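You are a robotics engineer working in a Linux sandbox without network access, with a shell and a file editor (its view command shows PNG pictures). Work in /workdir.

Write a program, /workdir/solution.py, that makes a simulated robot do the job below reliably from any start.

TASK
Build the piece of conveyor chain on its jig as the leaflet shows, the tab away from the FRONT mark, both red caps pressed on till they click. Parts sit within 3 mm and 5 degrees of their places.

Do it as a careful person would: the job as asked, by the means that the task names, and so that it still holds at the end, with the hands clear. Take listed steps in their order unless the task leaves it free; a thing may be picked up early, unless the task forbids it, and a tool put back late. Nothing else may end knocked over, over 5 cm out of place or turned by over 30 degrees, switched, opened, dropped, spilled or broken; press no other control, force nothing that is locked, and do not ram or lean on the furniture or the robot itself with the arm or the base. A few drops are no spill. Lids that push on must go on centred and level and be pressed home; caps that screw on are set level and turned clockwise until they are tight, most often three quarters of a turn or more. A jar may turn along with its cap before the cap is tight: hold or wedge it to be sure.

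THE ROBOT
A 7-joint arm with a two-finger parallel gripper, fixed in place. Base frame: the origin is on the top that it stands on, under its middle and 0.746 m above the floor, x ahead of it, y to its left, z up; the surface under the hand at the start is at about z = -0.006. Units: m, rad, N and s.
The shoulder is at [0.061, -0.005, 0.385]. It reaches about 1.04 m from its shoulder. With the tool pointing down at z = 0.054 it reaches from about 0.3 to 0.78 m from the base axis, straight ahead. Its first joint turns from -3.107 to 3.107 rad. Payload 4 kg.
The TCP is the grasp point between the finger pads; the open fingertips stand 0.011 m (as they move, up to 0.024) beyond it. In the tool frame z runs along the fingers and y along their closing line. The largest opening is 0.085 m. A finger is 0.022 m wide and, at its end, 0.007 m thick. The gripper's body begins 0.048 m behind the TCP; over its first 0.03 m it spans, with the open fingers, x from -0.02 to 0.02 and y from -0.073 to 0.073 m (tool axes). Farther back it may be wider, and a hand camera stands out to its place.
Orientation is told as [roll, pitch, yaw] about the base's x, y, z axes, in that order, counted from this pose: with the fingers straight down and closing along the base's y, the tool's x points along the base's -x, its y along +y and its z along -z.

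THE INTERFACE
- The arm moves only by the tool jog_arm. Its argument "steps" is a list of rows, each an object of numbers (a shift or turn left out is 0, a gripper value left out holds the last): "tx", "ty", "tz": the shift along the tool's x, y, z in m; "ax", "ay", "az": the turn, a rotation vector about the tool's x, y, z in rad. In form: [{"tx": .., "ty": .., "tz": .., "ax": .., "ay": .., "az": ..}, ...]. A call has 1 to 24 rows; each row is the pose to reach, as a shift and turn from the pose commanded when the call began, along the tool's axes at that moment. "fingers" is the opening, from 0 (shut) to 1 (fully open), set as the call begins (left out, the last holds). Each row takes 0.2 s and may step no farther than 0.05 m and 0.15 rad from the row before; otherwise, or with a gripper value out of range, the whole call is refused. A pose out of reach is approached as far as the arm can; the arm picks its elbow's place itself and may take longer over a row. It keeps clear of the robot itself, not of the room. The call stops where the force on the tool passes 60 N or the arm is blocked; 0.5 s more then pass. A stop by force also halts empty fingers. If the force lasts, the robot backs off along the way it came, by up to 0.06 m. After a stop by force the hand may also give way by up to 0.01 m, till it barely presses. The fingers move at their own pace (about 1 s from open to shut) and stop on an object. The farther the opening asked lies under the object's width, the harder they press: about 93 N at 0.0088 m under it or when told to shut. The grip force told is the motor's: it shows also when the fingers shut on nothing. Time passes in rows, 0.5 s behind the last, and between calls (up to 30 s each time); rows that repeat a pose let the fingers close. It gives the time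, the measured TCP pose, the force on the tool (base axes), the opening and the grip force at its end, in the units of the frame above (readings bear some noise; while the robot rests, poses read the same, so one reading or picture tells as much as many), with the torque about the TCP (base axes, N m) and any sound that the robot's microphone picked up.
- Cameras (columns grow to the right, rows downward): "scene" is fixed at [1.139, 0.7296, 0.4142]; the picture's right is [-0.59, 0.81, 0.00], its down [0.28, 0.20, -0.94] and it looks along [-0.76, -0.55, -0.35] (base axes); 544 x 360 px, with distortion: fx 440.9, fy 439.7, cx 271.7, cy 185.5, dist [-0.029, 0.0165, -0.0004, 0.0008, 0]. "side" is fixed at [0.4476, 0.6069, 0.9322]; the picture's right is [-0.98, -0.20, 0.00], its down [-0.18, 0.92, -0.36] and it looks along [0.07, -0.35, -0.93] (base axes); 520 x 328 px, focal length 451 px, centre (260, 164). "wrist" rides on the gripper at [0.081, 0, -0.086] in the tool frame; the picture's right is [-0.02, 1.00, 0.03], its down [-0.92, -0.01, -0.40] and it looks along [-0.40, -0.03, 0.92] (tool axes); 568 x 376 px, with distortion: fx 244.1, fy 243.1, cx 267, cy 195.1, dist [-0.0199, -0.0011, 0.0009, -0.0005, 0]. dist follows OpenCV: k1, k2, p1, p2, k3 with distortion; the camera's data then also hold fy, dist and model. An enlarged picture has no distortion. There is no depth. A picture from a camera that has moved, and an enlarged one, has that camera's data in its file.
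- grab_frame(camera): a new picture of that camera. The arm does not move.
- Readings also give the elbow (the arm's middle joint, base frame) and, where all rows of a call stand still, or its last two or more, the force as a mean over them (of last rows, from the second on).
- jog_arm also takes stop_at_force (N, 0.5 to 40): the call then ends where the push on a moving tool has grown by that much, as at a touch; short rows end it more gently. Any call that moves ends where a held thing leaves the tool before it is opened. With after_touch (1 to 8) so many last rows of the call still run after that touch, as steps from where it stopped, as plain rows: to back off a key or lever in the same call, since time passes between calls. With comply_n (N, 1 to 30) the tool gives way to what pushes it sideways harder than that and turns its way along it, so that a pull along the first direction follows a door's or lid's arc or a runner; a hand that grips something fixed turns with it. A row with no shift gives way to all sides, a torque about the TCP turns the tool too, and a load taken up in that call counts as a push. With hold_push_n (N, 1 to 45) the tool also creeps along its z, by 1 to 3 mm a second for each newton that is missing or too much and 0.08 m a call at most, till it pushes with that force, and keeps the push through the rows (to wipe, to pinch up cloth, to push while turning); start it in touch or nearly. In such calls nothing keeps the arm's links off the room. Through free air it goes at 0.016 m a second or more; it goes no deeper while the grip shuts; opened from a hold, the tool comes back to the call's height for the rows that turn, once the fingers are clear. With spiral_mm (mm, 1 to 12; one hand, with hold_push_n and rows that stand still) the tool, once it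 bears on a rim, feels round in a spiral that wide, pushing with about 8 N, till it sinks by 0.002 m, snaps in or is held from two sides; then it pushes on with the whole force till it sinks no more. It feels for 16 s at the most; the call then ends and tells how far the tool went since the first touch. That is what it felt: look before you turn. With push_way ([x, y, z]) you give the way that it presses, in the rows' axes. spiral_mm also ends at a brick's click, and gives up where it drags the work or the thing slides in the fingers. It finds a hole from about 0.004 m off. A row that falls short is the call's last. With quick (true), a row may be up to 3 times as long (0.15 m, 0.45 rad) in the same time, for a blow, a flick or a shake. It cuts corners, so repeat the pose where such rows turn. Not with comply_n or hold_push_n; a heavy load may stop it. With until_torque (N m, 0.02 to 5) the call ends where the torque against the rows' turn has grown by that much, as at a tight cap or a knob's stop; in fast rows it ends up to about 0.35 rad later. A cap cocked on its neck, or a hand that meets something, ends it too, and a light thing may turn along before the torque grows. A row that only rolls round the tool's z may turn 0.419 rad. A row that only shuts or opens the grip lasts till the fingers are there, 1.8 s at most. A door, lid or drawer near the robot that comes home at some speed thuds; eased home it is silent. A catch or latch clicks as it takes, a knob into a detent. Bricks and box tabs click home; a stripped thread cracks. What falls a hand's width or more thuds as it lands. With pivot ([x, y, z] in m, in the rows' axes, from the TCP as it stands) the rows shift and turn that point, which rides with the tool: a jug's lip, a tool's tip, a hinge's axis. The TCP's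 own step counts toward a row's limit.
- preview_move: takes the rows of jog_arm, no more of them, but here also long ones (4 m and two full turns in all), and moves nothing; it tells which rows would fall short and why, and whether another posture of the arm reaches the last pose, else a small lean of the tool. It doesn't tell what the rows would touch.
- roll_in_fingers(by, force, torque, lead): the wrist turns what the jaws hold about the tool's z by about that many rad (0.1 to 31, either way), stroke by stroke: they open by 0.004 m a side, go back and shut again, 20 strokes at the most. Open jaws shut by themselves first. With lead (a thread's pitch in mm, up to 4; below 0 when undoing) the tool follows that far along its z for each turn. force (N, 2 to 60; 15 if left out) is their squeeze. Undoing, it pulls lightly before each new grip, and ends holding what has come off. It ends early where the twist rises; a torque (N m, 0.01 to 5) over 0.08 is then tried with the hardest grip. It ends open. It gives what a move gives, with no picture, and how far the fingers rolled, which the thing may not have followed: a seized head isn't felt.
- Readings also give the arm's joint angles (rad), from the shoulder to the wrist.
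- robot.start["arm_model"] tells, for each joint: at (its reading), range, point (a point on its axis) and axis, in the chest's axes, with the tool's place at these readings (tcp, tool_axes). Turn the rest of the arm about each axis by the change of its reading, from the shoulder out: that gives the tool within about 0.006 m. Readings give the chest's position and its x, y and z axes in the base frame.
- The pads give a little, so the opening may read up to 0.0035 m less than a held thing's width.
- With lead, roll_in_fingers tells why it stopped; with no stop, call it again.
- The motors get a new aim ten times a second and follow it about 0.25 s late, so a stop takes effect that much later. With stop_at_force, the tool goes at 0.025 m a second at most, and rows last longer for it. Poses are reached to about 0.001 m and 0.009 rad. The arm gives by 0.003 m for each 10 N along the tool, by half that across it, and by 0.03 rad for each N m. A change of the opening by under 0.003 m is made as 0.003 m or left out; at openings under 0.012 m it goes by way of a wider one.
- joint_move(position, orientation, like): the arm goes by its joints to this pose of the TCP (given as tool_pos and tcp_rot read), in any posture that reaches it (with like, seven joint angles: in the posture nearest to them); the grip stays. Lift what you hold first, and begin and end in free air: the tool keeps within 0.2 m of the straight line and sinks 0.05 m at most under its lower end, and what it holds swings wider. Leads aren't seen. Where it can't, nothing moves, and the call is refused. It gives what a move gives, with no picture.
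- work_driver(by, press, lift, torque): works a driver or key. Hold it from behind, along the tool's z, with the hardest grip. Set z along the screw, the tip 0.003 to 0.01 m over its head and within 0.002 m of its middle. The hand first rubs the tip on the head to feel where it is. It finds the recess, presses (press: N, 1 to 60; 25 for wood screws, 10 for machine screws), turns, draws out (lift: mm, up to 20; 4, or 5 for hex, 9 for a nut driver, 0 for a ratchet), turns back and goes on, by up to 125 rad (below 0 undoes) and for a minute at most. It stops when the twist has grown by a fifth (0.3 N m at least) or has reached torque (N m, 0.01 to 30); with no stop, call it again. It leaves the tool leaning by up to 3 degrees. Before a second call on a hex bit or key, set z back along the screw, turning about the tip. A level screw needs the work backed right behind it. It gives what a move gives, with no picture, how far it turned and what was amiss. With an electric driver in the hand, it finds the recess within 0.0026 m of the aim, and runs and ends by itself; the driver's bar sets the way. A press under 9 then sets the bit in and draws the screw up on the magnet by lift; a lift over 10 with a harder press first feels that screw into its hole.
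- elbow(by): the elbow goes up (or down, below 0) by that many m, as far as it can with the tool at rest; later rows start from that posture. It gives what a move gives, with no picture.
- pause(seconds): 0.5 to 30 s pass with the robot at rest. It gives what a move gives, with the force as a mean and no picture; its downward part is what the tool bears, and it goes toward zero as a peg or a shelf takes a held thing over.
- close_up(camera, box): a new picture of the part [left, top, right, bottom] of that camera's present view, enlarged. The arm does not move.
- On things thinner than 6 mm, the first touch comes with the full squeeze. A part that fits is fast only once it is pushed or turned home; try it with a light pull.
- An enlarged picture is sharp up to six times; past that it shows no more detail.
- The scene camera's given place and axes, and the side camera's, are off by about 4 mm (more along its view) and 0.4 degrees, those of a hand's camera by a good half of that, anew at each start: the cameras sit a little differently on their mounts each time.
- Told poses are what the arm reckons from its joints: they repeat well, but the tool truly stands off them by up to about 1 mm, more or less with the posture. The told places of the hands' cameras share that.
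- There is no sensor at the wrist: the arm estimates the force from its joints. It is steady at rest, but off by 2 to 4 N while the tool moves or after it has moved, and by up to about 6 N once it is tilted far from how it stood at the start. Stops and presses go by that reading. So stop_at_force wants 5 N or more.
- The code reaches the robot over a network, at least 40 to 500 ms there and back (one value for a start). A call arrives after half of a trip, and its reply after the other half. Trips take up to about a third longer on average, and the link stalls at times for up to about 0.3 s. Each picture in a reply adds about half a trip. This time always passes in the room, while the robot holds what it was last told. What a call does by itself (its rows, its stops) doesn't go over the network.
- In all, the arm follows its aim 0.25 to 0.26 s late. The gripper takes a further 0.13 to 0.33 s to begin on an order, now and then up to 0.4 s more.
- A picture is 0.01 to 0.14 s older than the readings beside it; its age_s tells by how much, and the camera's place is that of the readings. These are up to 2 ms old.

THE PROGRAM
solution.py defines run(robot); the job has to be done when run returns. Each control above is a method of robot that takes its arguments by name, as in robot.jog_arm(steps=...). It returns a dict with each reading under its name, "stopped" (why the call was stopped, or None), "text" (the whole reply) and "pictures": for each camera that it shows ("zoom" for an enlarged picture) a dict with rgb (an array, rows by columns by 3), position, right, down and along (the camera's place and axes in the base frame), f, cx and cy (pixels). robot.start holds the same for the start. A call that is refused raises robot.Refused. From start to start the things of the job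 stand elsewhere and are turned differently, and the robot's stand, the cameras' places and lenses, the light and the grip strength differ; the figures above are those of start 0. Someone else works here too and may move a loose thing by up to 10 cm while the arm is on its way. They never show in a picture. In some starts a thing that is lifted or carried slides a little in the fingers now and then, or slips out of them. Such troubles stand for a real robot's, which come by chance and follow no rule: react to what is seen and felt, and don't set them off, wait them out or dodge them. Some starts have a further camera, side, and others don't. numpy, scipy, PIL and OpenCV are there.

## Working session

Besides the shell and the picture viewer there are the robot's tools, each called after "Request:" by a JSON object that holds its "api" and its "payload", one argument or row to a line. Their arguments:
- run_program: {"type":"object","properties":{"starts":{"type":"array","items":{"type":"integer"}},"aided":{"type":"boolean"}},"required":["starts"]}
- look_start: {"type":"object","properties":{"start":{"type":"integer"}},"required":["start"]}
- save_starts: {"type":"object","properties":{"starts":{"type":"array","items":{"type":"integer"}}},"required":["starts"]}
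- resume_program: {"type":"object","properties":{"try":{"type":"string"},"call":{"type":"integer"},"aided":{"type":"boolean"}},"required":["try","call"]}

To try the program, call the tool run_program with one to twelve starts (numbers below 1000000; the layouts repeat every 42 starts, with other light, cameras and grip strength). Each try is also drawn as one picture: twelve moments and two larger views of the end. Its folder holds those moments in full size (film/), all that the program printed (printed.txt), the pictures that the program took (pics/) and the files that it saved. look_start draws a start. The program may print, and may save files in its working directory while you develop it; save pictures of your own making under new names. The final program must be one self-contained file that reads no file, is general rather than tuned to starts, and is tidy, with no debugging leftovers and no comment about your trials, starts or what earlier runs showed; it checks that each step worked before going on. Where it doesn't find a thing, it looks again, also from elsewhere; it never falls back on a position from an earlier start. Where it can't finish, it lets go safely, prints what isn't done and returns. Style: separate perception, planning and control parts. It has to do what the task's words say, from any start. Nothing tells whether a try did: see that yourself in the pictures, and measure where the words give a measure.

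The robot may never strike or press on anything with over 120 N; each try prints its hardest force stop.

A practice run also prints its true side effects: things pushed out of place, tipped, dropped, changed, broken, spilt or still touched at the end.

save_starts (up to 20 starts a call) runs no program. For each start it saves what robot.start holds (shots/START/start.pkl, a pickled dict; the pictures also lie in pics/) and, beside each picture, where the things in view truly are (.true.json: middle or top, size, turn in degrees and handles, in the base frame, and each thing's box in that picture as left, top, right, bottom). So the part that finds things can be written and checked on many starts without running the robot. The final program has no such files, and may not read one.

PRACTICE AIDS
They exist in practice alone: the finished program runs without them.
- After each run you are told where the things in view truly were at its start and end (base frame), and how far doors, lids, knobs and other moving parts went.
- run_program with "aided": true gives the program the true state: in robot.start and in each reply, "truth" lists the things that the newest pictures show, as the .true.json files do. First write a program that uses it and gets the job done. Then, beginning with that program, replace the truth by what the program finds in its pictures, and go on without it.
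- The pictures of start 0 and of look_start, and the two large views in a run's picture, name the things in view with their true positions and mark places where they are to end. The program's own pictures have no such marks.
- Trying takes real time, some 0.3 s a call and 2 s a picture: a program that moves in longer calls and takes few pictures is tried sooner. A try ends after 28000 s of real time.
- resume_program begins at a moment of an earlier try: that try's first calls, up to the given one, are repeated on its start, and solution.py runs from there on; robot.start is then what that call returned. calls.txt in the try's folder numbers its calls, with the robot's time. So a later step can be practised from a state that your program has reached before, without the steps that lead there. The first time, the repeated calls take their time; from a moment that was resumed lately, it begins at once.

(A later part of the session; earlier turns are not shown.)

Request:
{"api": "run_program", "payload": {
  "starts": [2,5,14]
}}

```text
start 2: the program ran to its end; ended at 618 s after 314 calls; force stops 0; side effects: none; picture: runs/015_start2/film.png
truly, at the start (base frame, m): pin link middle [0.327, 0.153, 0.024], turned -65.0 degrees; bush link middle [0.45, 0.285, 0.012], turned -100.0 degrees; inner link plate middle [0.701, 0.382, 0.016], turned 70.0 degrees; bush link middle [0.325, 0.035, 0.012], turned 144.0 degrees; inner link plate middle [0.642, 0.4, 0.016], turned 92.0 degrees; chain roller middle [0.165, 0.148, 0.008], turned 155.0 degrees; chain roller middle [0.594, 0.168, 0.008], turned 22.0 degrees; chain roller middle [0.525, 0.125, 0.008], turned -109.0 degrees; chain roller middle [0.386, 0.197, 0.008], turned -35.0 degrees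; tab plate middle [0.658, 0.315, 0.01], turned 146.0 degrees; pin cap middle [0.63, 0.25, 0.006], turned -23.0 degrees; pin cap middle [0.572, 0.096, 0.006], turned -79.0 degrees
truly, at the end (base frame, m): pin link middle [0.476, 0.211, 0.045], turned -132.0 degrees; bush link middle [0.443, 0.174, 0.042], turned -131.0 degrees; inner link plate middle [0.509, 0.247, 0.054], turned 48.0 degrees; bush link middle [0.509, 0.248, 0.042], turned -132.0 degrees; inner link plate middle [0.443, 0.174, 0.054], turned 49.0 degrees; chain roller middle [0.526, 0.266, 0.042], turned 144.0 degrees; chain roller middle [0.492, 0.229, 0.042], turned 11.0 degrees; chain roller middle [0.459, 0.193, 0.042], turned -121.0 degrees; chain roller middle [0.426, 0.156, 0.042], turned -46.0 degrees; tab plate middle [0.473, 0.214, 0.068], turned 48.0 degrees; pin cap middle [0.493, 0.229, 0.069], turned -5.0 degrees; pin cap middle [0.46, 0.192, 0.069], turned -61.0 degrees; link plate rest middle [0.639, 0.402, 0.006], turned 68.0 degrees; leaflet middle [0.294, 0.461, 0.134], turned 41.0 degrees
The chain is built.
real 656 s

start 5: the program ran to its end; ended at 628 s after 309 calls; force stops 0; side effects: none; picture: runs/015_start5/film.png
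truly, at the start (base frame, m): pin link middle [0.157, 0.628, 0.022], turned 26.0 degrees; bush link middle [0.128, 0.284, 0.011], turned -56.0 degrees; inner link plate middle [0.387, 0.775, 0.016], turned -92.0 degrees; bush link middle [0.163, 0.473, 0.011], turned 49.0 degrees; inner link plate middle [0.324, 0.77, 0.016], turned -101.0 degrees; chain roller middle [0.183, 0.364, 0.007], turned 4.0 degrees; chain roller middle [0.408, 0.328, 0.007], turned 166.0 degrees; chain roller middle [0.314, 0.467, 0.007], turned 163.0 degrees; chain roller middle [0.429, 0.448, 0.007], turned 147.0 degrees; tab plate middle [0.465, 0.593, 0.009], turned 50.0 degrees; pin cap middle [0.361, 0.57, 0.005], turned 121.0 degrees; pin cap middle [0.474, 0.633, 0.005], turned 21.0 degrees; leaflet middle [-0.035, 0.642, 0.133], turned 76.0 degrees
truly, at the end (base frame, m): pin link middle [0.25, 0.519, 0.043], turned 83.0 degrees; bush link middle [0.256, 0.567, 0.04], turned -97.0 degrees; inner link plate middle [0.256, 0.567, 0.052], turned -97.0 degrees; bush link middle [0.245, 0.471, 0.04], turned 84.0 degrees; inner link plate middle [0.245, 0.47, 0.052], turned -96.0 degrees; chain roller middle [0.247, 0.495, 0.04], turned -92.0 degrees; chain roller middle [0.259, 0.591, 0.04], turned 160.0 degrees; chain roller middle [0.242, 0.446, 0.04], turned 158.0 degrees; chain roller middle [0.253, 0.543, 0.04], turned 140.0 degrees; tab plate middle [0.246, 0.519, 0.066], turned 83.0 degrees; pin cap middle [0.247, 0.495, 0.066], turned 145.0 degrees; pin cap middle [0.253, 0.543, 0.066], turned -16.0 degrees; leaflet middle [-0.035, 0.642, 0.133], turned 76.0 degrees; link plate rest middle [0.324, 0.773, 0.005], turned 90.0 degrees
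The chain is built.
real 593 s

start 14: the program ran to its end; ended at 828 s after 369 calls; force stops 0; side effects: none; picture: runs/015_start14/film.png
truly, at the start (base frame, m): pin link middle [0.363, 0.107, 0.021], turned 2.0 degrees; bush link middle [0.622, 0.106, 0.009], turned -76.0 degrees; inner link plate middle [0.826, 0.218, 0.013], turned 27.0 degrees; bush link middle [0.49, -0.143, 0.009], turned 99.0 degrees; inner link plate middle [0.783, 0.256, 0.013], turned 54.0 degrees; chain roller middle [0.668, 0.121, 0.005], turned -24.0 degrees; chain roller middle [0.459, 0.232, 0.005], turned 9.0 degrees; chain roller middle [0.79, 0.123, 0.005], turned -40.0 degrees; chain roller middle [0.91, 0.27, 0.005], turned 63.0 degrees; tab plate middle [0.706, 0.304, 0.02], turned -141.0 degrees; pin cap middle [0.693, 0.046, 0.003], turned -175.0 degrees; pin cap middle [0.669, 0.02, 0.003], turned 50.0 degrees
truly, at the end (base frame, m): pin link middle [0.577, 0.172, 0.043], turned 41.0 degrees; bush link middle [0.539, 0.14, 0.039], turned -140.0 degrees; inner link plate middle [0.614, 0.204, 0.051], turned 41.0 degrees; bush link middle [0.614, 0.204, 0.039], turned -139.0 degrees; inner link plate middle [0.539, 0.139, 0.051], turned -140.0 degrees; chain roller middle [0.52, 0.124, 0.039], turned -14.0 degrees; chain roller middle [0.558, 0.156, 0.039], turned -41.0 degrees; chain roller middle [0.595, 0.187, 0.039], turned -28.0 degrees; chain roller middle [0.633, 0.221, 0.039], turned 74.0 degrees; tab plate middle [0.574, 0.175, 0.065], turned 41.0 degrees; pin cap middle [0.558, 0.156, 0.066], turned -152.0 degrees; pin cap middle [0.595, 0.188, 0.066], turned 58.0 degrees; leaflet middle [0.442, 0.409, 0.127], turned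 43.0 degrees; link plate rest middle [0.786, 0.261, 0.003], turned 44.0 degrees
Trying again: the inner plate slipped out of the fingers.
lay down inner plate
lay down inner plate
The chain is built.
real 885 s
```

View /workdir/runs/015_start14/film.png

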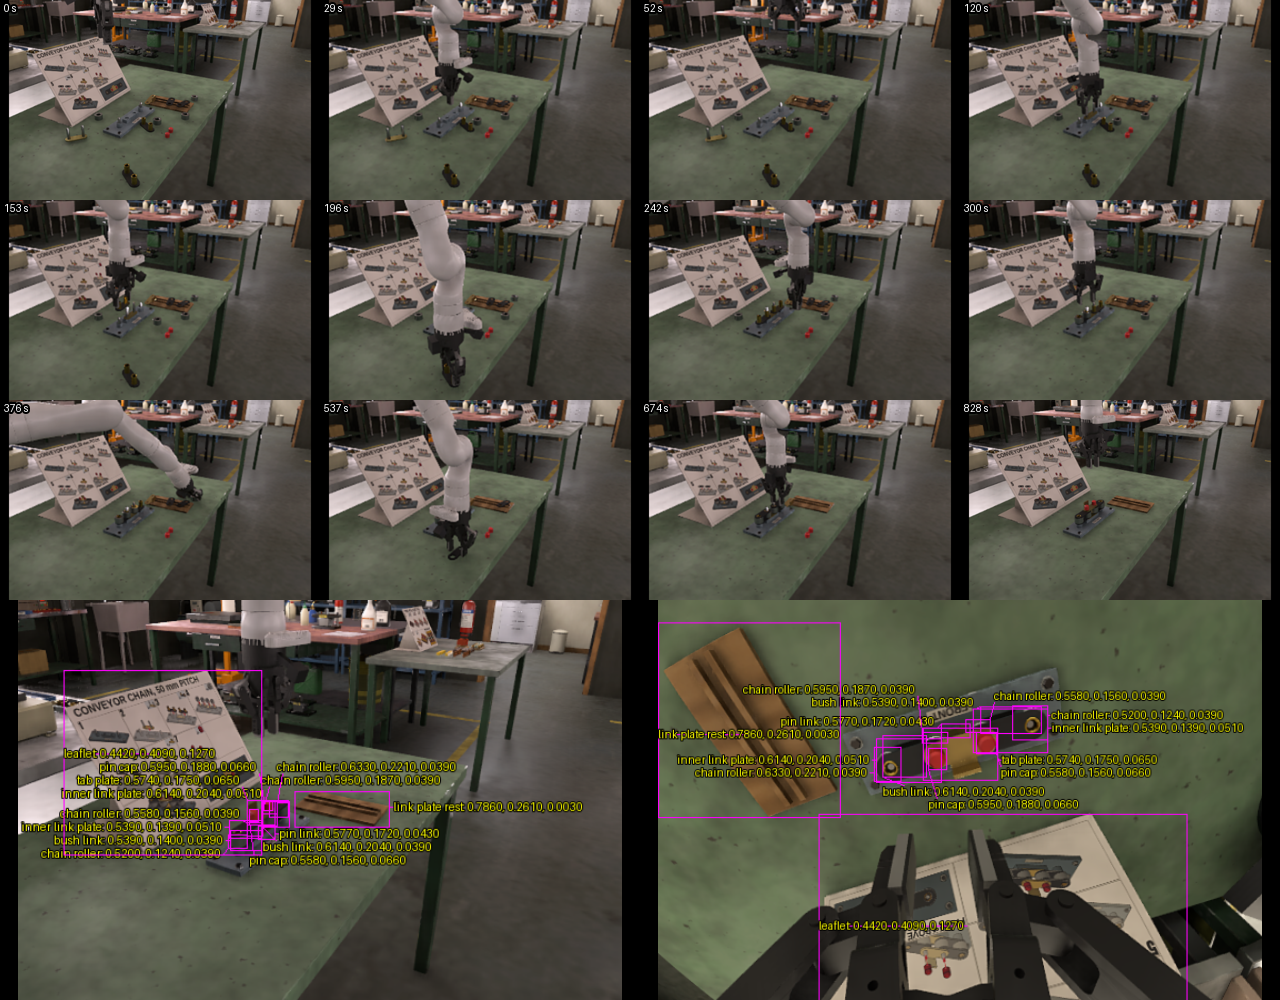

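```bash
cd /workdir; cp -r src /tmp/src_v1; grep -h ^cal runs/015*/trace.txt; sed -n '/== inner plate -50/,/== tab/p' runs/015_start14/trace.txt | cut -c1-190
```

```text
cal scale 0.991 sup 0.75 slack [[-0.1, 0.0, -0.1], [0.1, 0.1, -0.2], [-0.2, -0.1, 0.1], [0.2, 0.0, 0.2]]
cal scale 0.990 sup 0.75 slack [[-0.1, 0.0, 0.0], [-0.0, -0.1, -0.1], [0.0, -0.0, 0.0], [0.1, 0.0, 0.1]]
cal scale 0.969 sup 0.82 slack [[-0.1, -0.1, -0.1], [0.1, 0.0, 0.0], [0.0, -0.0, 0.1], [0.0, 0.1, -0.0]]
== inner plate -50  t=400 real 312
  update #49 15s  i0.98 i0.89 t0.83t13 c0.93 c0.91
  pregrasp #50 0.96 [0.0, -0.2, -0.1] [0.0, 0.0, 0.0]
  grasp at [0.775, 0.246, 0.036] lean 15 twist 0.7 w 29.7 open 43 held [6.2, 0.0, 27.7] 
  held #51 False 0.99 [-0.7, -0.1, 0.2] [0.0, 0.1, 0.0]
  opening 29.6
    jog t=438 {} lag [0.2, 0.1, -0.3] F [-0.0, 1.0, -1.0] open 20.4 stopped in row 3: the held thing left the tool; the commanded pose is   
  RECOVER <run_path>.Trouble: the inner plate slipped out of the fingers
  update #52 14s inner plate i0.97 i0.87 t0.80t13 c0.93 c0.91
  update #53 14s  i0.99 i0.93 t0.82t13 c0.93 c0.91
  pregrasp #54 0.88 [0.3, -0.2, 0.2] [0.0, 0.0, 0.1]
  grasp at [0.785, 0.249, 0.035] lean 20 twist -2.2 w 29.7 open 48 held [0.7, 0.0, 25.5] SKEW
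  held #55 False 0.17 [0.2, 0.1, -0.0] [0.1, -0.1, 2.1]
  held #56 True 0.56 [-0.0, 0.4, 0.5] [0.4, -0.4, 5.4]
  opening 31.2
  LAY DOWN
    jog t=509 {'stop_at_force': 6} lag [-0.1, -0.1, 2.2] F [-0.0, 0.0, 2.0] open 31.2 stopped in row 11: the force on the tool changed by as much as was ask  
  update #57 4s inner plate i0.93 i0.89t1 t0.82t13 c0.93 c0.91
  update #58 1s  i0.93 i0.90t1 t0.82t13 c0.93 c0.91
  pregrasp #59 0.91 [0.0, 0.2, -0.9] [-0.0, -0.0, -0.0]
  grasp at [0.541, -0.038, 0.018] lean 2 twist -2.4 w 29.7 open 43 held [-0.0, 0.0, 23.4] 
  held #60 False 0.94 [0.3, -0.2, 0.5] [0.2, 0.6, -0.1]
  opening 29.6
  jig #61 1.00 [0.3, 0.3, 0.1] [0.0, 0.0, -0.0]
  held #62 False 0.90 [-0.1, 0.0, 0.2] [0.1, -0.1, 0.0]
    jog t=569 {'hold_push_n': 10, 'spiral_mm': 3} lag [-1.7, 0.1, 0.3] F [1.0, 1.0, 3.0] open 29.6 stopped in row 4: it sank and bears again, or is held from two sides;   
  in [-1.7, 0.1, 0.4]
  seated #63 0.80 [-0.3, 0.4, -0.0] [0.6, -0.4, 0.4]
== inner plate 50  t=576 real 514
  update #64 11s  i0.99 t0.82t13 c0.93 c0.91
  pregrasp #65 0.91 [0.4, -0.3, 0.3] [0.0, 0.0, -0.0]
  grasp at [0.804, 0.205, 0.034] lean 20 twist 0.2 w 29.7 open 43 held [17.4, 0.0, 31.4] 
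  held #66 False 0.98 [0.0, -0.0, -0.1] [0.0, 0.1, 0.3]
  opening 29.6
  LAY DOWN
  update #67 3s inner plate i0.97 t0.82t13 c0.93 c0.91
  update #68 1s  i0.93 t0.82t13 c0.93 c0.91
  pregrasp #69 0.94 [-0.5, -0.2, 0.1] [0.0, 0.0, -0.1]
  grasp at [0.54, -0.036, 0.019] lean 0 twist 0.1 w 29.7 open 43 held [0.0, 0.0, 24.0] 
  held #70 False 0.96 [-0.2, -0.1, 0.1] [0.1, -0.2, -0.1]
  opening 29.6
  jig #71 0.76 [0.6, 0.9, 0.1] [0.0, 0.0, -0.0]
  held #72 False 0.90 [0.1, 0.0, -0.1] [0.0, 0.0, 0.0]
    jog t=674 {'hold_push_n': 10, 'spiral_mm': 3} lag [-1.1, -1.0, -0.6] F [4.0, 0.0, 6.0] open 29.6   
  in [-1.5, -1.0, -0.2]
  seated #73 0.67 [-0.5, -0.1, 0.8] [0.3, 0.3, 0.0]
== tab plate 0  t=681 real 677
```

Request:
{"api": "run_program", "payload": {
  "starts": [1,3,4,6,7,8,10,11,12,15,16,18]
}}

```text
start 1: the program ran to its end; ended at 649 s after 316 calls; force stops 0; side effects: none; picture: runs/016_start1/film.png
truly, at the start (base frame, m): pin link middle [0.756, -0.193, 0.026], turned -107.0 degrees; bush link middle [0.635, -0.288, 0.015], turned 70.0 degrees; inner link plate middle [0.473, 0.235, 0.018], turned 127.0 degrees; bush link middle [0.569, -0.223, 0.015], turned -27.0 degrees; inner link plate middle [0.424, 0.207, 0.018], turned 106.0 degrees; chain roller middle [0.736, -0.075, 0.01], turned 14.0 degrees; chain roller middle [0.622, 0.045, 0.01], turned 117.0 degrees; chain roller middle [0.557, 0.093, 0.01], turned 171.0 degrees; chain roller middle [0.815, -0.055, 0.01], turned 31.0 degrees; tab plate middle [0.677, 0.095, 0.012], turned 57.0 degrees; pin cap middle [0.779, 0.005, 0.008], turned 44.0 degrees; pin cap middle [0.625, 0.164, 0.008], turned 67.0 degrees; leaflet middle [0.338, -0.243, 0.143], turned 134.0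 degrees
truly, at the end (base frame, m): pin link middle [0.542, -0.049, 0.049], turned -41.0 degrees; bush link middle [0.503, -0.015, 0.045], turned 138.0 degrees; inner link plate middle [0.503, -0.015, 0.058], turned 138.0 degrees; bush link middle [0.58, -0.082, 0.045], turned -42.0 degrees; inner link plate middle [0.58, -0.082, 0.058], turned -42.0 degrees; chain roller middle [0.522, -0.032, 0.045], turned 1.0 degrees; chain roller middle [0.599, -0.1, 0.045], turned 105.0 degrees; chain roller middle [0.561, -0.065, 0.045], turned 159.0 degrees; chain roller middle [0.485, 0.003, 0.045], turned 48.0 degrees; tab plate middle [0.539, -0.052, 0.072], turned 138.0 degrees; pin cap middle [0.523, -0.032, 0.073], turned 91.0 degrees; pin cap middle [0.561, -0.065, 0.073], turned -4.0 degrees; leaflet middle [0.338, -0.243, 0.143], turned 134.0 degrees; link plate rest middle [0.417, 0.206, 0.008], turned 116.0 degrees
The chain is built.
real 1005 s

start 3: the program ran to its end; ended at 771 s after 326 calls; force stops 0; side effects: none; picture: runs/016_start3/film.png
truly, at the start (base frame, m): pin link middle [0.636, 0.264, 0.017], turned -113.0 degrees; bush link middle [0.547, 0.167, 0.006], turned 127.0 degrees; inner link plate middle [0.189, 0.344, 0.01], turned 15.0 degrees; bush link middle [0.617, 0.408, 0.006], turned -97.0 degrees; inner link plate middle [0.204, 0.292, 0.01], turned 175.0 degrees; chain roller middle [0.275, 0.169, 0.002], turned 169.0 degrees; chain roller middle [0.736, 0.252, 0.002], turned 124.0 degrees; chain roller middle [0.428, 0.196, 0.002], turned -113.0 degrees; chain roller middle [0.369, 0.401, 0.002], turned 37.0 degrees; tab plate middle [0.244, 0.495, 0.003], turned 42.0 degrees; pin cap middle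 [0.535, 0.447, 0.0], turned -173.0 degrees; pin cap middle [0.432, 0.459, 0.0], turned -178.0 degrees; link plate rest middle [0.206, 0.282, 0.0], turned -166.0 degrees
truly, at the end (base frame, m): pin link middle [0.422, 0.273, 0.039], turned 177.0 degrees; bush link middle [0.472, 0.27, 0.036], turned 176.0 degrees; inner link plate middle [0.371, 0.276, 0.048], turned -5.0 degrees; bush link middle [0.371, 0.276, 0.036], turned -4.0 degrees; inner link plate middle [0.472, 0.27, 0.048], turned 176.0 degrees; chain roller middle [0.397, 0.274, 0.036], turned 165.0 degrees; chain roller middle [0.347, 0.278, 0.036], turned 149.0 degrees; chain roller middle [0.496, 0.268, 0.036], turned -118.0 degrees; chain roller middle [0.447, 0.271, 0.036], turned 6.0 degrees; tab plate middle [0.422, 0.268, 0.063], turned 176.0 degrees; pin cap middle [0.397, 0.274, 0.063], turned -176.0 degrees; pin cap middle [0.447, 0.272, 0.063], turned 89.0 degrees; link plate rest middle [0.206, 0.283, 0.0], turned -166.0 degrees; leaflet middle [0.458, -0.021, 0.134], turned -179.0 degrees
Trying again: the roller is no longer where it was seen.
The chain is built.
real 992 s

start 4: the program ran to its end; ended at 635 s after 314 calls; force stops 0; side effects: none; picture: runs/016_start4/film.png
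truly, at the start (base frame, m): pin link middle [0.345, 0.162, 0.024], turned 6.0 degrees; bush link middle [0.51, 0.018, 0.013], turned 170.0 degrees; inner link plate middle [0.716, 0.225, 0.016], turned 23.0 degrees; bush link middle [0.394, -0.03, 0.013], turned 132.0 degrees; inner link plate middle [0.683, 0.283, 0.016], turned 31.0 degrees; chain roller middle [0.486, 0.336, 0.009], turned -49.0 degrees; chain roller middle [0.443, 0.24, 0.009], turned -136.0 degrees; chain roller middle [0.63, 0.147, 0.009], turned -6.0 degrees; chain roller middle [0.706, 0.07, 0.009], turned -41.0 degrees; tab plate middle [0.708, 0.359, 0.016], turned 10.0 degrees; pin cap middle [0.416, 0.022, 0.007], turned 58.0 degrees; pin cap middle [0.565, 0.139, 0.007], turned 73.0 degrees; leaflet middle [0.359, 0.45, 0.136], turned 32.0 degrees
truly, at the end (base frame, m): pin link middle [0.5, 0.17, 0.045], turned 39.0 degrees; bush link middle [0.463, 0.139, 0.042], turned -141.0 degrees; inner link plate middle [0.538, 0.2, 0.054], turned 39.0 degrees; bush link middle [0.539, 0.2, 0.042], turned -142.0 degrees; inner link plate middle [0.462, 0.139, 0.054], turned 39.0 degrees; chain roller middle [0.52, 0.185, 0.042], turned -69.0 degrees; chain roller middle [0.443, 0.124, 0.042], turned -157.0 degrees; chain roller middle [0.482, 0.154, 0.042], turned -58.0 degrees; chain roller middle [0.558, 0.215, 0.042], turned -32.0 degrees; tab plate middle [0.498, 0.173, 0.068], turned 38.0 degrees; pin cap middle [0.519, 0.185, 0.069], turned 67.0 degrees; pin cap middle [0.481, 0.154, 0.069], turned 82.0 degrees; link plate rest middle [0.679, 0.284, 0.007], turned 29.0 degrees; leaflet middle [0.359, 0.45, 0.136], turned 32.0 degrees
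The chain is built.
real 1001 s

start 6: the program ran to its end; ended at 1010 s after 412 calls; force stops 0; side effects: none; picture: runs/016_start6/film.png
truly, at the start (base frame, m): pin link middle [0.368, 0.071, 0.023], turned 97.0 degrees; bush link middle [0.273, 0.067, 0.011], turned 82.0 degrees; inner link plate middle [0.738, 0.172, 0.015], turned 57.0 degrees; bush link middle [0.425, -0.205, 0.011], turned 2.0 degrees; inner link plate middle [0.691, 0.211, 0.015], turned 52.0 degrees; chain roller middle [0.512, -0.077, 0.007], turned -48.0 degrees; chain roller middle [0.719, 0.028, 0.007], turned 107.0 degrees; chain roller middle [0.651, 0.107, 0.007], turned 121.0 degrees; chain roller middle [0.514, 0.0, 0.007], turned 15.0 degrees; tab plate middle [0.7, 0.28, 0.015], turned -145.0 degrees; pin cap middle [0.596, 0.017, 0.005], turned -87.0 degrees; pin cap middle [0.756, 0.051, 0.005], turned 67.0 degrees
truly, at the end (base frame, m): pin link middle [0.531, 0.101, 0.046], turned 38.0 degrees; bush link middle [0.49, 0.069, 0.043], turned 38.0 degrees; inner link plate middle [0.572, 0.133, 0.055], turned 38.0 degrees; bush link middle [0.572, 0.133, 0.043], turned 38.0 degrees; inner link plate middle [0.49, 0.068, 0.055], turned -142.0 degrees; chain roller middle [0.551, 0.117, 0.042], turned 135.0 degrees; chain roller middle [0.593, 0.149, 0.042], turned 115.0 degrees; chain roller middle [0.511, 0.084, 0.042], turned 99.0 degrees; chain roller middle [0.47, 0.052, 0.042], turned 24.0 degrees; tab plate middle [0.529, 0.104, 0.07], turned 38.0 degrees; pin cap middle [0.511, 0.085, 0.071], turned -75.0 degrees; pin cap middle [0.552, 0.117, 0.071], turned 75.0 degrees; link plate rest middle [0.684, 0.213, 0.005], turned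 49.0 degrees; leaflet middle [0.421, 0.399, 0.135], turned 34.0 degrees
Trying again: the roller slipped out of the fingers.
Trying again: the inner plate slipped out of the fingers.
Trying again: the inner plate slipped out of the fingers.
lay down tab plate
Trying again: the tab plate jams on its way down.
The chain is built.
real 1393 s

start 7: the program ran to its end; ended at 632 s after 325 calls; force stops 0; side effects: none; picture: runs/016_start7/film.png
truly, at the start (base frame, m): pin link middle [0.455, 0.284, 0.02], turned 117.0 degrees; bush link middle [0.227, 0.252, 0.008], turned -72.0 degrees; inner link plate middle [0.316, 0.764, 0.01], turned -98.0 degrees; bush link middle [0.361, 0.269, 0.008], turned -127.0 degrees; inner link plate middle [0.258, 0.763, 0.01], turned 110.0 degrees; chain roller middle [0.512, 0.67, 0.003], turned -75.0 degrees; chain roller middle [0.382, 0.601, 0.003], turned 156.0 degrees; chain roller middle [0.393, 0.455, 0.003], turned -132.0 degrees; chain roller middle [0.448, 0.574, 0.003], turned -67.0 degrees; tab plate middle [0.212, 0.499, 0.005], turned 136.0 degrees; pin cap middle [0.471, 0.431, 0.001], turned 45.0 degrees; pin cap middle [0.492, 0.471, 0.001], turned 73.0 degrees
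truly, at the end (base frame, m): pin link middle [0.309, 0.509, 0.044], turned 87.0 degrees; bush link middle [0.312, 0.562, 0.04], turned -94.0 degrees; inner link plate middle [0.306, 0.454, 0.053], turned -93.0 degrees; bush link middle [0.306, 0.454, 0.04], turned -94.0 degrees; inner link plate middle [0.311, 0.562, 0.053], turned 86.0 degrees; chain roller middle [0.314, 0.589, 0.04], turned -77.0 degrees; chain roller middle [0.308, 0.481, 0.04], turned -177.0 degrees; chain roller middle [0.304, 0.428, 0.04], turned -106.0 degrees; chain roller middle [0.31, 0.535, 0.04], turned -71.0 degrees; tab plate middle [0.304, 0.509, 0.069], turned 86.0 degrees; pin cap middle [0.307, 0.482, 0.07], turned 72.0 degrees; pin cap middle [0.31, 0.535, 0.07], turned 129.0 degrees; leaflet middle [0.027, 0.479, 0.122], turned 91.0 degrees; link plate rest middle [0.255, 0.764, 0.0], turned 96.0 degrees
lay down inner plate
The chain is built.
real 925 s

start 8: the program ran to its end; ended at 555 s after 179 calls; force stops 0; side effects: none; picture: runs/016_start8/film.png
truly, at the start (base frame, m): pin link middle [0.438, 0.082, 0.02], turned -152.0 degrees; bush link middle [0.26, 0.033, 0.008], turned -1.0 degrees; inner link plate middle [0.707, 0.036, 0.011], turned 0.0 degrees; bush link middle [0.259, 0.239, 0.008], turned -143.0 degrees; inner link plate middle [0.716, 0.098, 0.011], turned 179.0 degrees; chain roller middle [0.351, 0.213, 0.004], turned -165.0 degrees; chain roller middle [0.513, 0.066, 0.004], turned -54.0 degrees; chain roller middle [0.588, 0.055, 0.004], turned -122.0 degrees; chain roller middle [0.538, 0.28, 0.004], turned 5.0 degrees; tab plate middle [0.774, 0.252, 0.005], turned -138.0 degrees; pin cap middle [0.46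, -0.041, 0.002], turned -81.0 degrees; pin cap middle [0.511, -0.029, 0.002], turned 29.0 degrees; link plate rest middle [0.714, 0.101, 0.001], turned -1.0 degrees
truly, at the end (base frame, m): pin link middle [0.464, 0.158, 0.042], turned -179.0 degrees; bush link middle [0.514, 0.159, 0.038], turned 2.0 degrees; inner link plate middle [0.707, 0.036, 0.011], turned 0.0 degrees; bush link middle [0.414, 0.156, 0.038], turned -178.0 degrees; inner link plate middle [0.716, 0.098, 0.011], turned 179.0 degrees; chain roller middle [0.389, 0.156, 0.038], turned -163.0 degrees; chain roller middle [0.513, 0.066, 0.004], turned -54.0 degrees; chain roller middle [0.588, 0.055, 0.004], turned -122.0 degrees; chain roller middle [0.538, 0.28, 0.004], turned 5.0 degrees; tab plate middle [0.774, 0.252, 0.005], turned -138.0 degrees; pin cap middle [0.46, -0.041, 0.002], turned -81.0 degrees; pin cap middle [0.511, -0.029, 0.002], turned 29.0 degrees; leaflet middle [0.553, 0.437, 0.127], turned 0.0 degrees; link plate rest middle [0.714, 0.101, 0.001], turned -1.0 degrees
Trying again: the roller is no longer where it was seen.
Trying again: the roller is no longer where it was seen.
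Trying again: the fingers can't get at the roller.
Trying again: the fingers can't get at the roller.
Trying again: the fingers can't get at the roller.
Trying again: the fingers can't get at the roller.
Trying again: the fingers can't get at the roller.
Trying again: the fingers can't get at the roller.
Trying again: the fingers can't get at the roller.
Trying again: the fingers can't get at the roller.
Stopped because the fingers can't get at the roller. Not fitted: roller, roller, roller, inner plate, inner plate, tab plate, cap, cap.
real 920 s

start 10: the program ran to its end; ended at 959 s after 458 calls; force stops 0; side effects: none; picture: runs/016_start10/film.png
truly, at the start (base frame, m): pin link middle [0.718, -0.162, 0.016], turned -155.0 degrees; bush link middle [0.715, 0.026, 0.005], turned -172.0 degrees; inner link plate middle [0.276, -0.009, 0.009], turned 10.0 degrees; bush link middle [0.859, 0.043, 0.005], turned -95.0 degrees; inner link plate middle [0.273, -0.068, 0.009], turned 157.0 degrees; chain roller middle [0.378, -0.103, 0.001], turned 17.0 degrees; chain roller middle [0.508, -0.184, 0.001], turned -95.0 degrees; chain roller middle [0.76, -0.045, 0.001], turned 72.0 degrees; chain roller middle [0.576, 0.024, 0.001], turned -21.0 degrees; tab plate middle [0.588, -0.192, 0.003], turned -94.0 degrees; pin cap middle [0.516, -0.019, -0.001], turned -118.0 degrees; pin cap middle [0.459, 0.057, -0.001], turned 1.0 degrees; link plate rest middle [0.278, -0.072, -0.001], turned -173.0 degrees
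truly, at the end (base frame, m): pin link middle [0.53, -0.115, 0.037], turned -176.0 degrees; bush link middle [0.578, -0.112, 0.034], turned -177.0 degrees; inner link plate middle [0.482, -0.118, 0.045], turned 4.0 degrees; bush link middle [0.482, -0.118, 0.034], turned -176.0 degrees; inner link plate middle [0.578, -0.113, 0.045], turned -177.0 degrees; chain roller middle [0.507, -0.116, 0.034], turned 20.0 degrees; chain roller middle [0.602, -0.112, 0.034], turned -92.0 degrees; chain roller middle [0.458, -0.119, 0.034], turned -19.0 degrees; chain roller middle [0.554, -0.114, 0.034], turned -59.0 degrees; tab plate middle [0.53, -0.119, 0.059], turned -176.0 degrees; pin cap middle [0.554, -0.114, 0.06], turned -85.0 degrees; pin cap middle [0.506, -0.117, 0.06], turned -55.0 degrees; link plate rest middle [0.278, -0.072, -0.001], turned -173.0 degrees; leaflet middle [0.53, -0.421, 0.122], turned -176.0 degrees
Trying again: the bush link slipped out of the fingers.
Trying again: the roller slipped out of the fingers.
Trying again: the roller slipped out of the fingers.
Trying again: the roller slipped out of the fingers.
Trying again: the roller slipped out of the fingers.
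Trying again: the roller slipped out of the fingers.
lay down inner plate
lay down inner plate
Trying again: the inner plate slipped out of the fingers.
The chain is built.
real 1305 s

start 11: the program ran to its end; ended at 636 s after 313 calls; force stops 0; side effects: none; picture: runs/016_start11/film.png
truly, at the start (base frame, m): pin link middle [0.589, 0.032, 0.021], turned -127.0 degrees; bush link middle [0.629, 0.143, 0.009], turned 36.0 degrees; inner link plate middle [0.254, 0.226, 0.013], turned -51.0 degrees; bush link middle [0.762, 0.279, 0.009], turned -154.0 degrees; inner link plate middle [0.215, 0.19, 0.013], turned -58.0 degrees; chain roller middle [0.293, 0.018, 0.004], turned 125.0 degrees; chain roller middle [0.661, 0.286, 0.004], turned -131.0 degrees; chain roller middle [0.414, 0.032, 0.004], turned -37.0 degrees; chain roller middle [0.504, 0.256, 0.004], turned 79.0 degrees; tab plate middle [0.405, 0.256, 0.006], turned -93.0 degrees; pin cap middle [0.464, 0.336, 0.003], turned 165.0 degrees; pin cap middle [0.403, 0.324, 0.003], turned 163.0 degrees; link plate rest middle [0.21, 0.184, 0.002], turned 130.0 degrees
truly, at the end (base frame, m): pin link middle [0.442, 0.124, 0.043], turned 177.0 degrees; bush link middle [0.493, 0.121, 0.039], turned -3.0 degrees; inner link plate middle [0.493, 0.121, 0.052], turned -2.0 degrees; bush link middle [0.391, 0.126, 0.039], turned 177.0 degrees; inner link plate middle [0.391, 0.126, 0.052], turned -2.0 degrees; chain roller middle [0.417, 0.125, 0.039], turned 152.0 degrees; chain roller middle [0.366, 0.127, 0.039], turned -133.0 degrees; chain roller middle [0.519, 0.12, 0.039], turned -39.0 degrees; chain roller middle [0.467, 0.123, 0.039], turned 76.0 degrees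; tab plate middle [0.442, 0.119, 0.066], turned 177.0 degrees; pin cap middle [0.417, 0.125, 0.067], turned 132.0 degrees; pin cap middle [0.468, 0.123, 0.067], turned 100.0 degrees; leaflet middle [0.428, -0.161, 0.133], turned 172.0 degrees; link plate rest middle [0.21, 0.184, 0.002], turned 130.0 degrees
The chain is built.
real 925 s

start 12: the program ran to its end; ended at 606 s after 316 calls; force stops 0; side effects: none; picture: runs/016_start12/film.png
truly, at the start (base frame, m): pin link middle [0.72, -0.221, 0.018], turned -71.0 degrees; bush link middle [0.677, -0.019, 0.007], turned 116.0 degrees; inner link plate middle [0.482, 0.116, 0.011], turned -81.0 degrees; bush link middle [0.858, -0.112, 0.007], turned -32.0 degrees; inner link plate middle [0.432, 0.103, 0.011], turned -87.0 degrees; chain roller middle [0.538, 0.207, 0.003], turned 22.0 degrees; chain roller middle [0.536, -0.208, 0.003], turned -52.0 degrees; chain roller middle [0.723, -0.144, 0.003], turned 10.0 degrees; chain roller middle [0.421, -0.106, 0.003], turned -142.0 degrees; tab plate middle [0.404, 0.186, 0.005], turned -144.0 degrees; pin cap middle [0.681, 0.054, 0.001], turned 91.0 degrees; pin cap middle [0.544, 0.07, 0.001], turned 86.0 degrees; link plate rest middle [0.423, 0.107, 0.001], turned 98.0 degrees
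truly, at the end (base frame, m): pin link middle [0.557, -0.059, 0.04], turned -45.0 degrees; bush link middle [0.591, -0.093, 0.036], turned 135.0 degrees; inner link plate middle [0.591, -0.094, 0.048], turned -45.0 degrees; bush link middle [0.522, -0.025, 0.036], turned -44.0 degrees; inner link plate middle [0.522, -0.025, 0.048], turned -44.0 degrees; chain roller middle [0.505, -0.008, 0.036], turned 8.0 degrees; chain roller middle [0.574, -0.076, 0.036], turned -37.0 degrees; chain roller middle [0.54, -0.042, 0.036], turned 26.0 degrees; chain roller middle [0.609, -0.111, 0.036], turned -126.0 degrees; tab plate middle [0.554, -0.062, 0.062], turned 135.0 degrees; pin cap middle [0.54, -0.042, 0.063], turned 46.0 degrees; pin cap middle [0.574, -0.076, 0.063], turned 101.0 degrees; link plate rest middle [0.423, 0.107, 0.001], turned 98.0 degrees; leaflet middle [0.327, -0.273, 0.129], turned 140.0 degrees
The chain is built.
real 954 s

start 15: the program ran to its end; ended at 631 s after 315 calls; force stops 0; side effects: none; picture: runs/016_start15/film.png
truly, at the start (base frame, m): pin link middle [0.262, 0.29, 0.026], turned 130.0 degrees; bush link middle [0.444, 0.204, 0.014], turned -37.0 degrees; inner link plate middle [0.407, 0.702, 0.017], turned -64.0 degrees; bush link middle [0.54, 0.292, 0.014], turned -64.0 degrees; inner link plate middle [0.356, 0.685, 0.017], turned 116.0 degrees; chain roller middle [0.486, 0.362, 0.01], turned 50.0 degrees; chain roller middle [0.432, 0.11, 0.01], turned -138.0 degrees; chain roller middle [0.235, 0.445, 0.01], turned -103.0 degrees; chain roller middle [0.268, 0.534, 0.01], turned -141.0 degrees; tab plate middle [0.42, 0.5, 0.018], turned -124.0 degrees; pin cap middle [0.41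, 0.409, 0.008], turned 75.0 degrees; pin cap middle [0.443, 0.564, 0.008], turned 76.0 degrees; leaflet middle [0.056, 0.421, 0.123], turned 81.0 degrees; link plate rest middle [0.346, 0.681, 0.008], turned 106.0 degrees
truly, at the end (base frame, m): pin link middle [0.357, 0.434, 0.048], turned 85.0 degrees; bush link middle [0.361, 0.484, 0.044], turned -95.0 degrees; inner link plate middle [0.362, 0.484, 0.056], turned -95.0 degrees; bush link middle [0.353, 0.384, 0.044], turned -95.0 degrees; inner link plate middle [0.353, 0.383, 0.056], turned 85.0 degrees; chain roller middle [0.359, 0.458, 0.044], turned 76.0 degrees; chain roller middle [0.363, 0.509, 0.044], turned -52.0 degrees; chain roller middle [0.351, 0.359, 0.044], turned -108.0 degrees; chain roller middle [0.355, 0.409, 0.044], turned -176.0 degrees; tab plate middle [0.352, 0.434, 0.071], turned 85.0 degrees; pin cap middle [0.355, 0.409, 0.072], turned 70.0 degrees; pin cap middle [0.359, 0.459, 0.072], turned 71.0 degrees; link plate rest middle [0.343, 0.68, 0.008], turned 106.0 degrees; leaflet middle [0.056, 0.421, 0.123], turned 81.0 degrees
The chain is built.
real 975 s

start 16: the program ran to its end; ended at 948 s after 375 calls; force stops 0; side effects: none; picture: runs/016_start16/film.png
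truly, at the start (base frame, m): pin link middle [0.336, 0.027, 0.019], turned -87.0 degrees; bush link middle [0.611, 0.111, 0.008], turned 98.0 degrees; inner link plate middle [0.82, 0.28, 0.011], turned -97.0 degrees; bush link middle [0.422, 0.103, 0.008], turned 161.0 degrees; inner link plate middle [0.768, 0.302, 0.011], turned 74.0 degrees; chain roller middle [0.724, 0.147, 0.003], turned 124.0 degrees; chain roller middle [0.441, -0.124, 0.003], turned 150.0 degrees; chain roller middle [0.649, 0.032, 0.003], turned 24.0 degrees; chain roller middle [0.767, 0.083, 0.003], turned -152.0 degrees; tab plate middle [0.528, 0.279, 0.005], turned 42.0 degrees; pin cap middle [0.619, -0.065, 0.002], turned -24.0 degrees; pin cap middle [0.711, 0.048, 0.002], turned -25.0 degrees
truly, at the end (base frame, m): pin link middle [0.563, 0.171, 0.041], turned -139.0 degrees; bush link middle [0.525, 0.138, 0.037], turned 41.0 degrees; inner link plate middle [0.6, 0.203, 0.049], turned -140.0 degrees; bush link middle [0.6, 0.203, 0.037], turned -140.0 degrees; inner link plate middle [0.525, 0.138, 0.049], turned 40.0 degrees; chain roller middle [0.543, 0.154, 0.037], turned 135.0 degrees; chain roller middle [0.619, 0.219, 0.037], turned -172.0 degrees; chain roller middle [0.506, 0.122, 0.037], turned 35.0 degrees; chain roller middle [0.581, 0.187, 0.037], turned -119.0 degrees; tab plate middle [0.56, 0.174, 0.063], turned 40.0 degrees; pin cap middle [0.581, 0.187, 0.064], turned 47.0 degrees; pin cap middle [0.544, 0.155, 0.064], turned -15.0 degrees; leaflet middle [0.479, 0.421, 0.124], turned 40.0 degrees; link plate rest middle [0.764, 0.311, 0.001], turned 64.0 degrees
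lay down inner plate
lay down inner plate
Trying again: the inner plate does not go on.
The chain is built.
real 1444 s

start 18: the program ran to its end; ended at 704 s after 310 calls; force stops 0; side effects: none; picture: runs/016_start18/film.png
truly, at the start (base frame, m): pin link middle [0.808, -0.369, 0.027], turned -130.0 degrees; bush link middle [0.759, -0.221, 0.015], turned 158.0 degrees; inner link plate middle [0.433, 0.14, 0.017], turned 147.0 degrees; bush link middle [0.611, -0.245, 0.015], turned 160.0 degrees; inner link plate middle [0.386, 0.097, 0.017], turned 119.0 degrees; chain roller middle [0.782, -0.301, 0.01], turned 110.0 degrees; chain roller middle [0.692, -0.299, 0.01], turned 121.0 degrees; chain roller middle [0.642, -0.015, 0.01], turned 166.0 degrees; chain roller middle [0.525, 0.001, 0.01], turned 85.0 degrees; tab plate middle [0.377, -0.056, 0.012], turned -82.0 degrees; pin cap middle [0.75, -0.068, 0.008], turned 118.0 degrees; pin cap middle [0.564, 0.122, 0.008], turned 155.0 degrees; leaflet middle [0.397, -0.331, 0.131], turned 138.0 degrees
truly, at the end (base frame, m): pin link middle [0.562, -0.116, 0.051], turned -39.0 degrees; bush link middle [0.521, -0.081, 0.047], turned 140.0 degrees; inner link plate middle [0.52, -0.081, 0.06], turned 140.0 degrees; bush link middle [0.603, -0.15, 0.047], turned 139.0 degrees; inner link plate middle [0.603, -0.15, 0.06], turned 139.0 degrees; chain roller middle [0.501, -0.064, 0.047], turned 131.0 degrees; chain roller middle [0.541, -0.099, 0.047], turned 150.0 degrees; chain roller middle [0.583, -0.133, 0.047], turned 156.0 degrees; chain roller middle [0.624, -0.168, 0.047], turned 44.0 degrees; tab plate middle [0.559, -0.12, 0.075], turned 140.0 degrees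; pin cap middle [0.583, -0.133, 0.076], turned 78.0 degrees; pin cap middle [0.542, -0.099, 0.076], turned 145.0 degrees; leaflet middle [0.397, -0.331, 0.131], turned 138.0 degrees; link plate rest middle [0.384, 0.099, 0.007], turned 127.0 degrees
The chain is built.
real 1010 s
```

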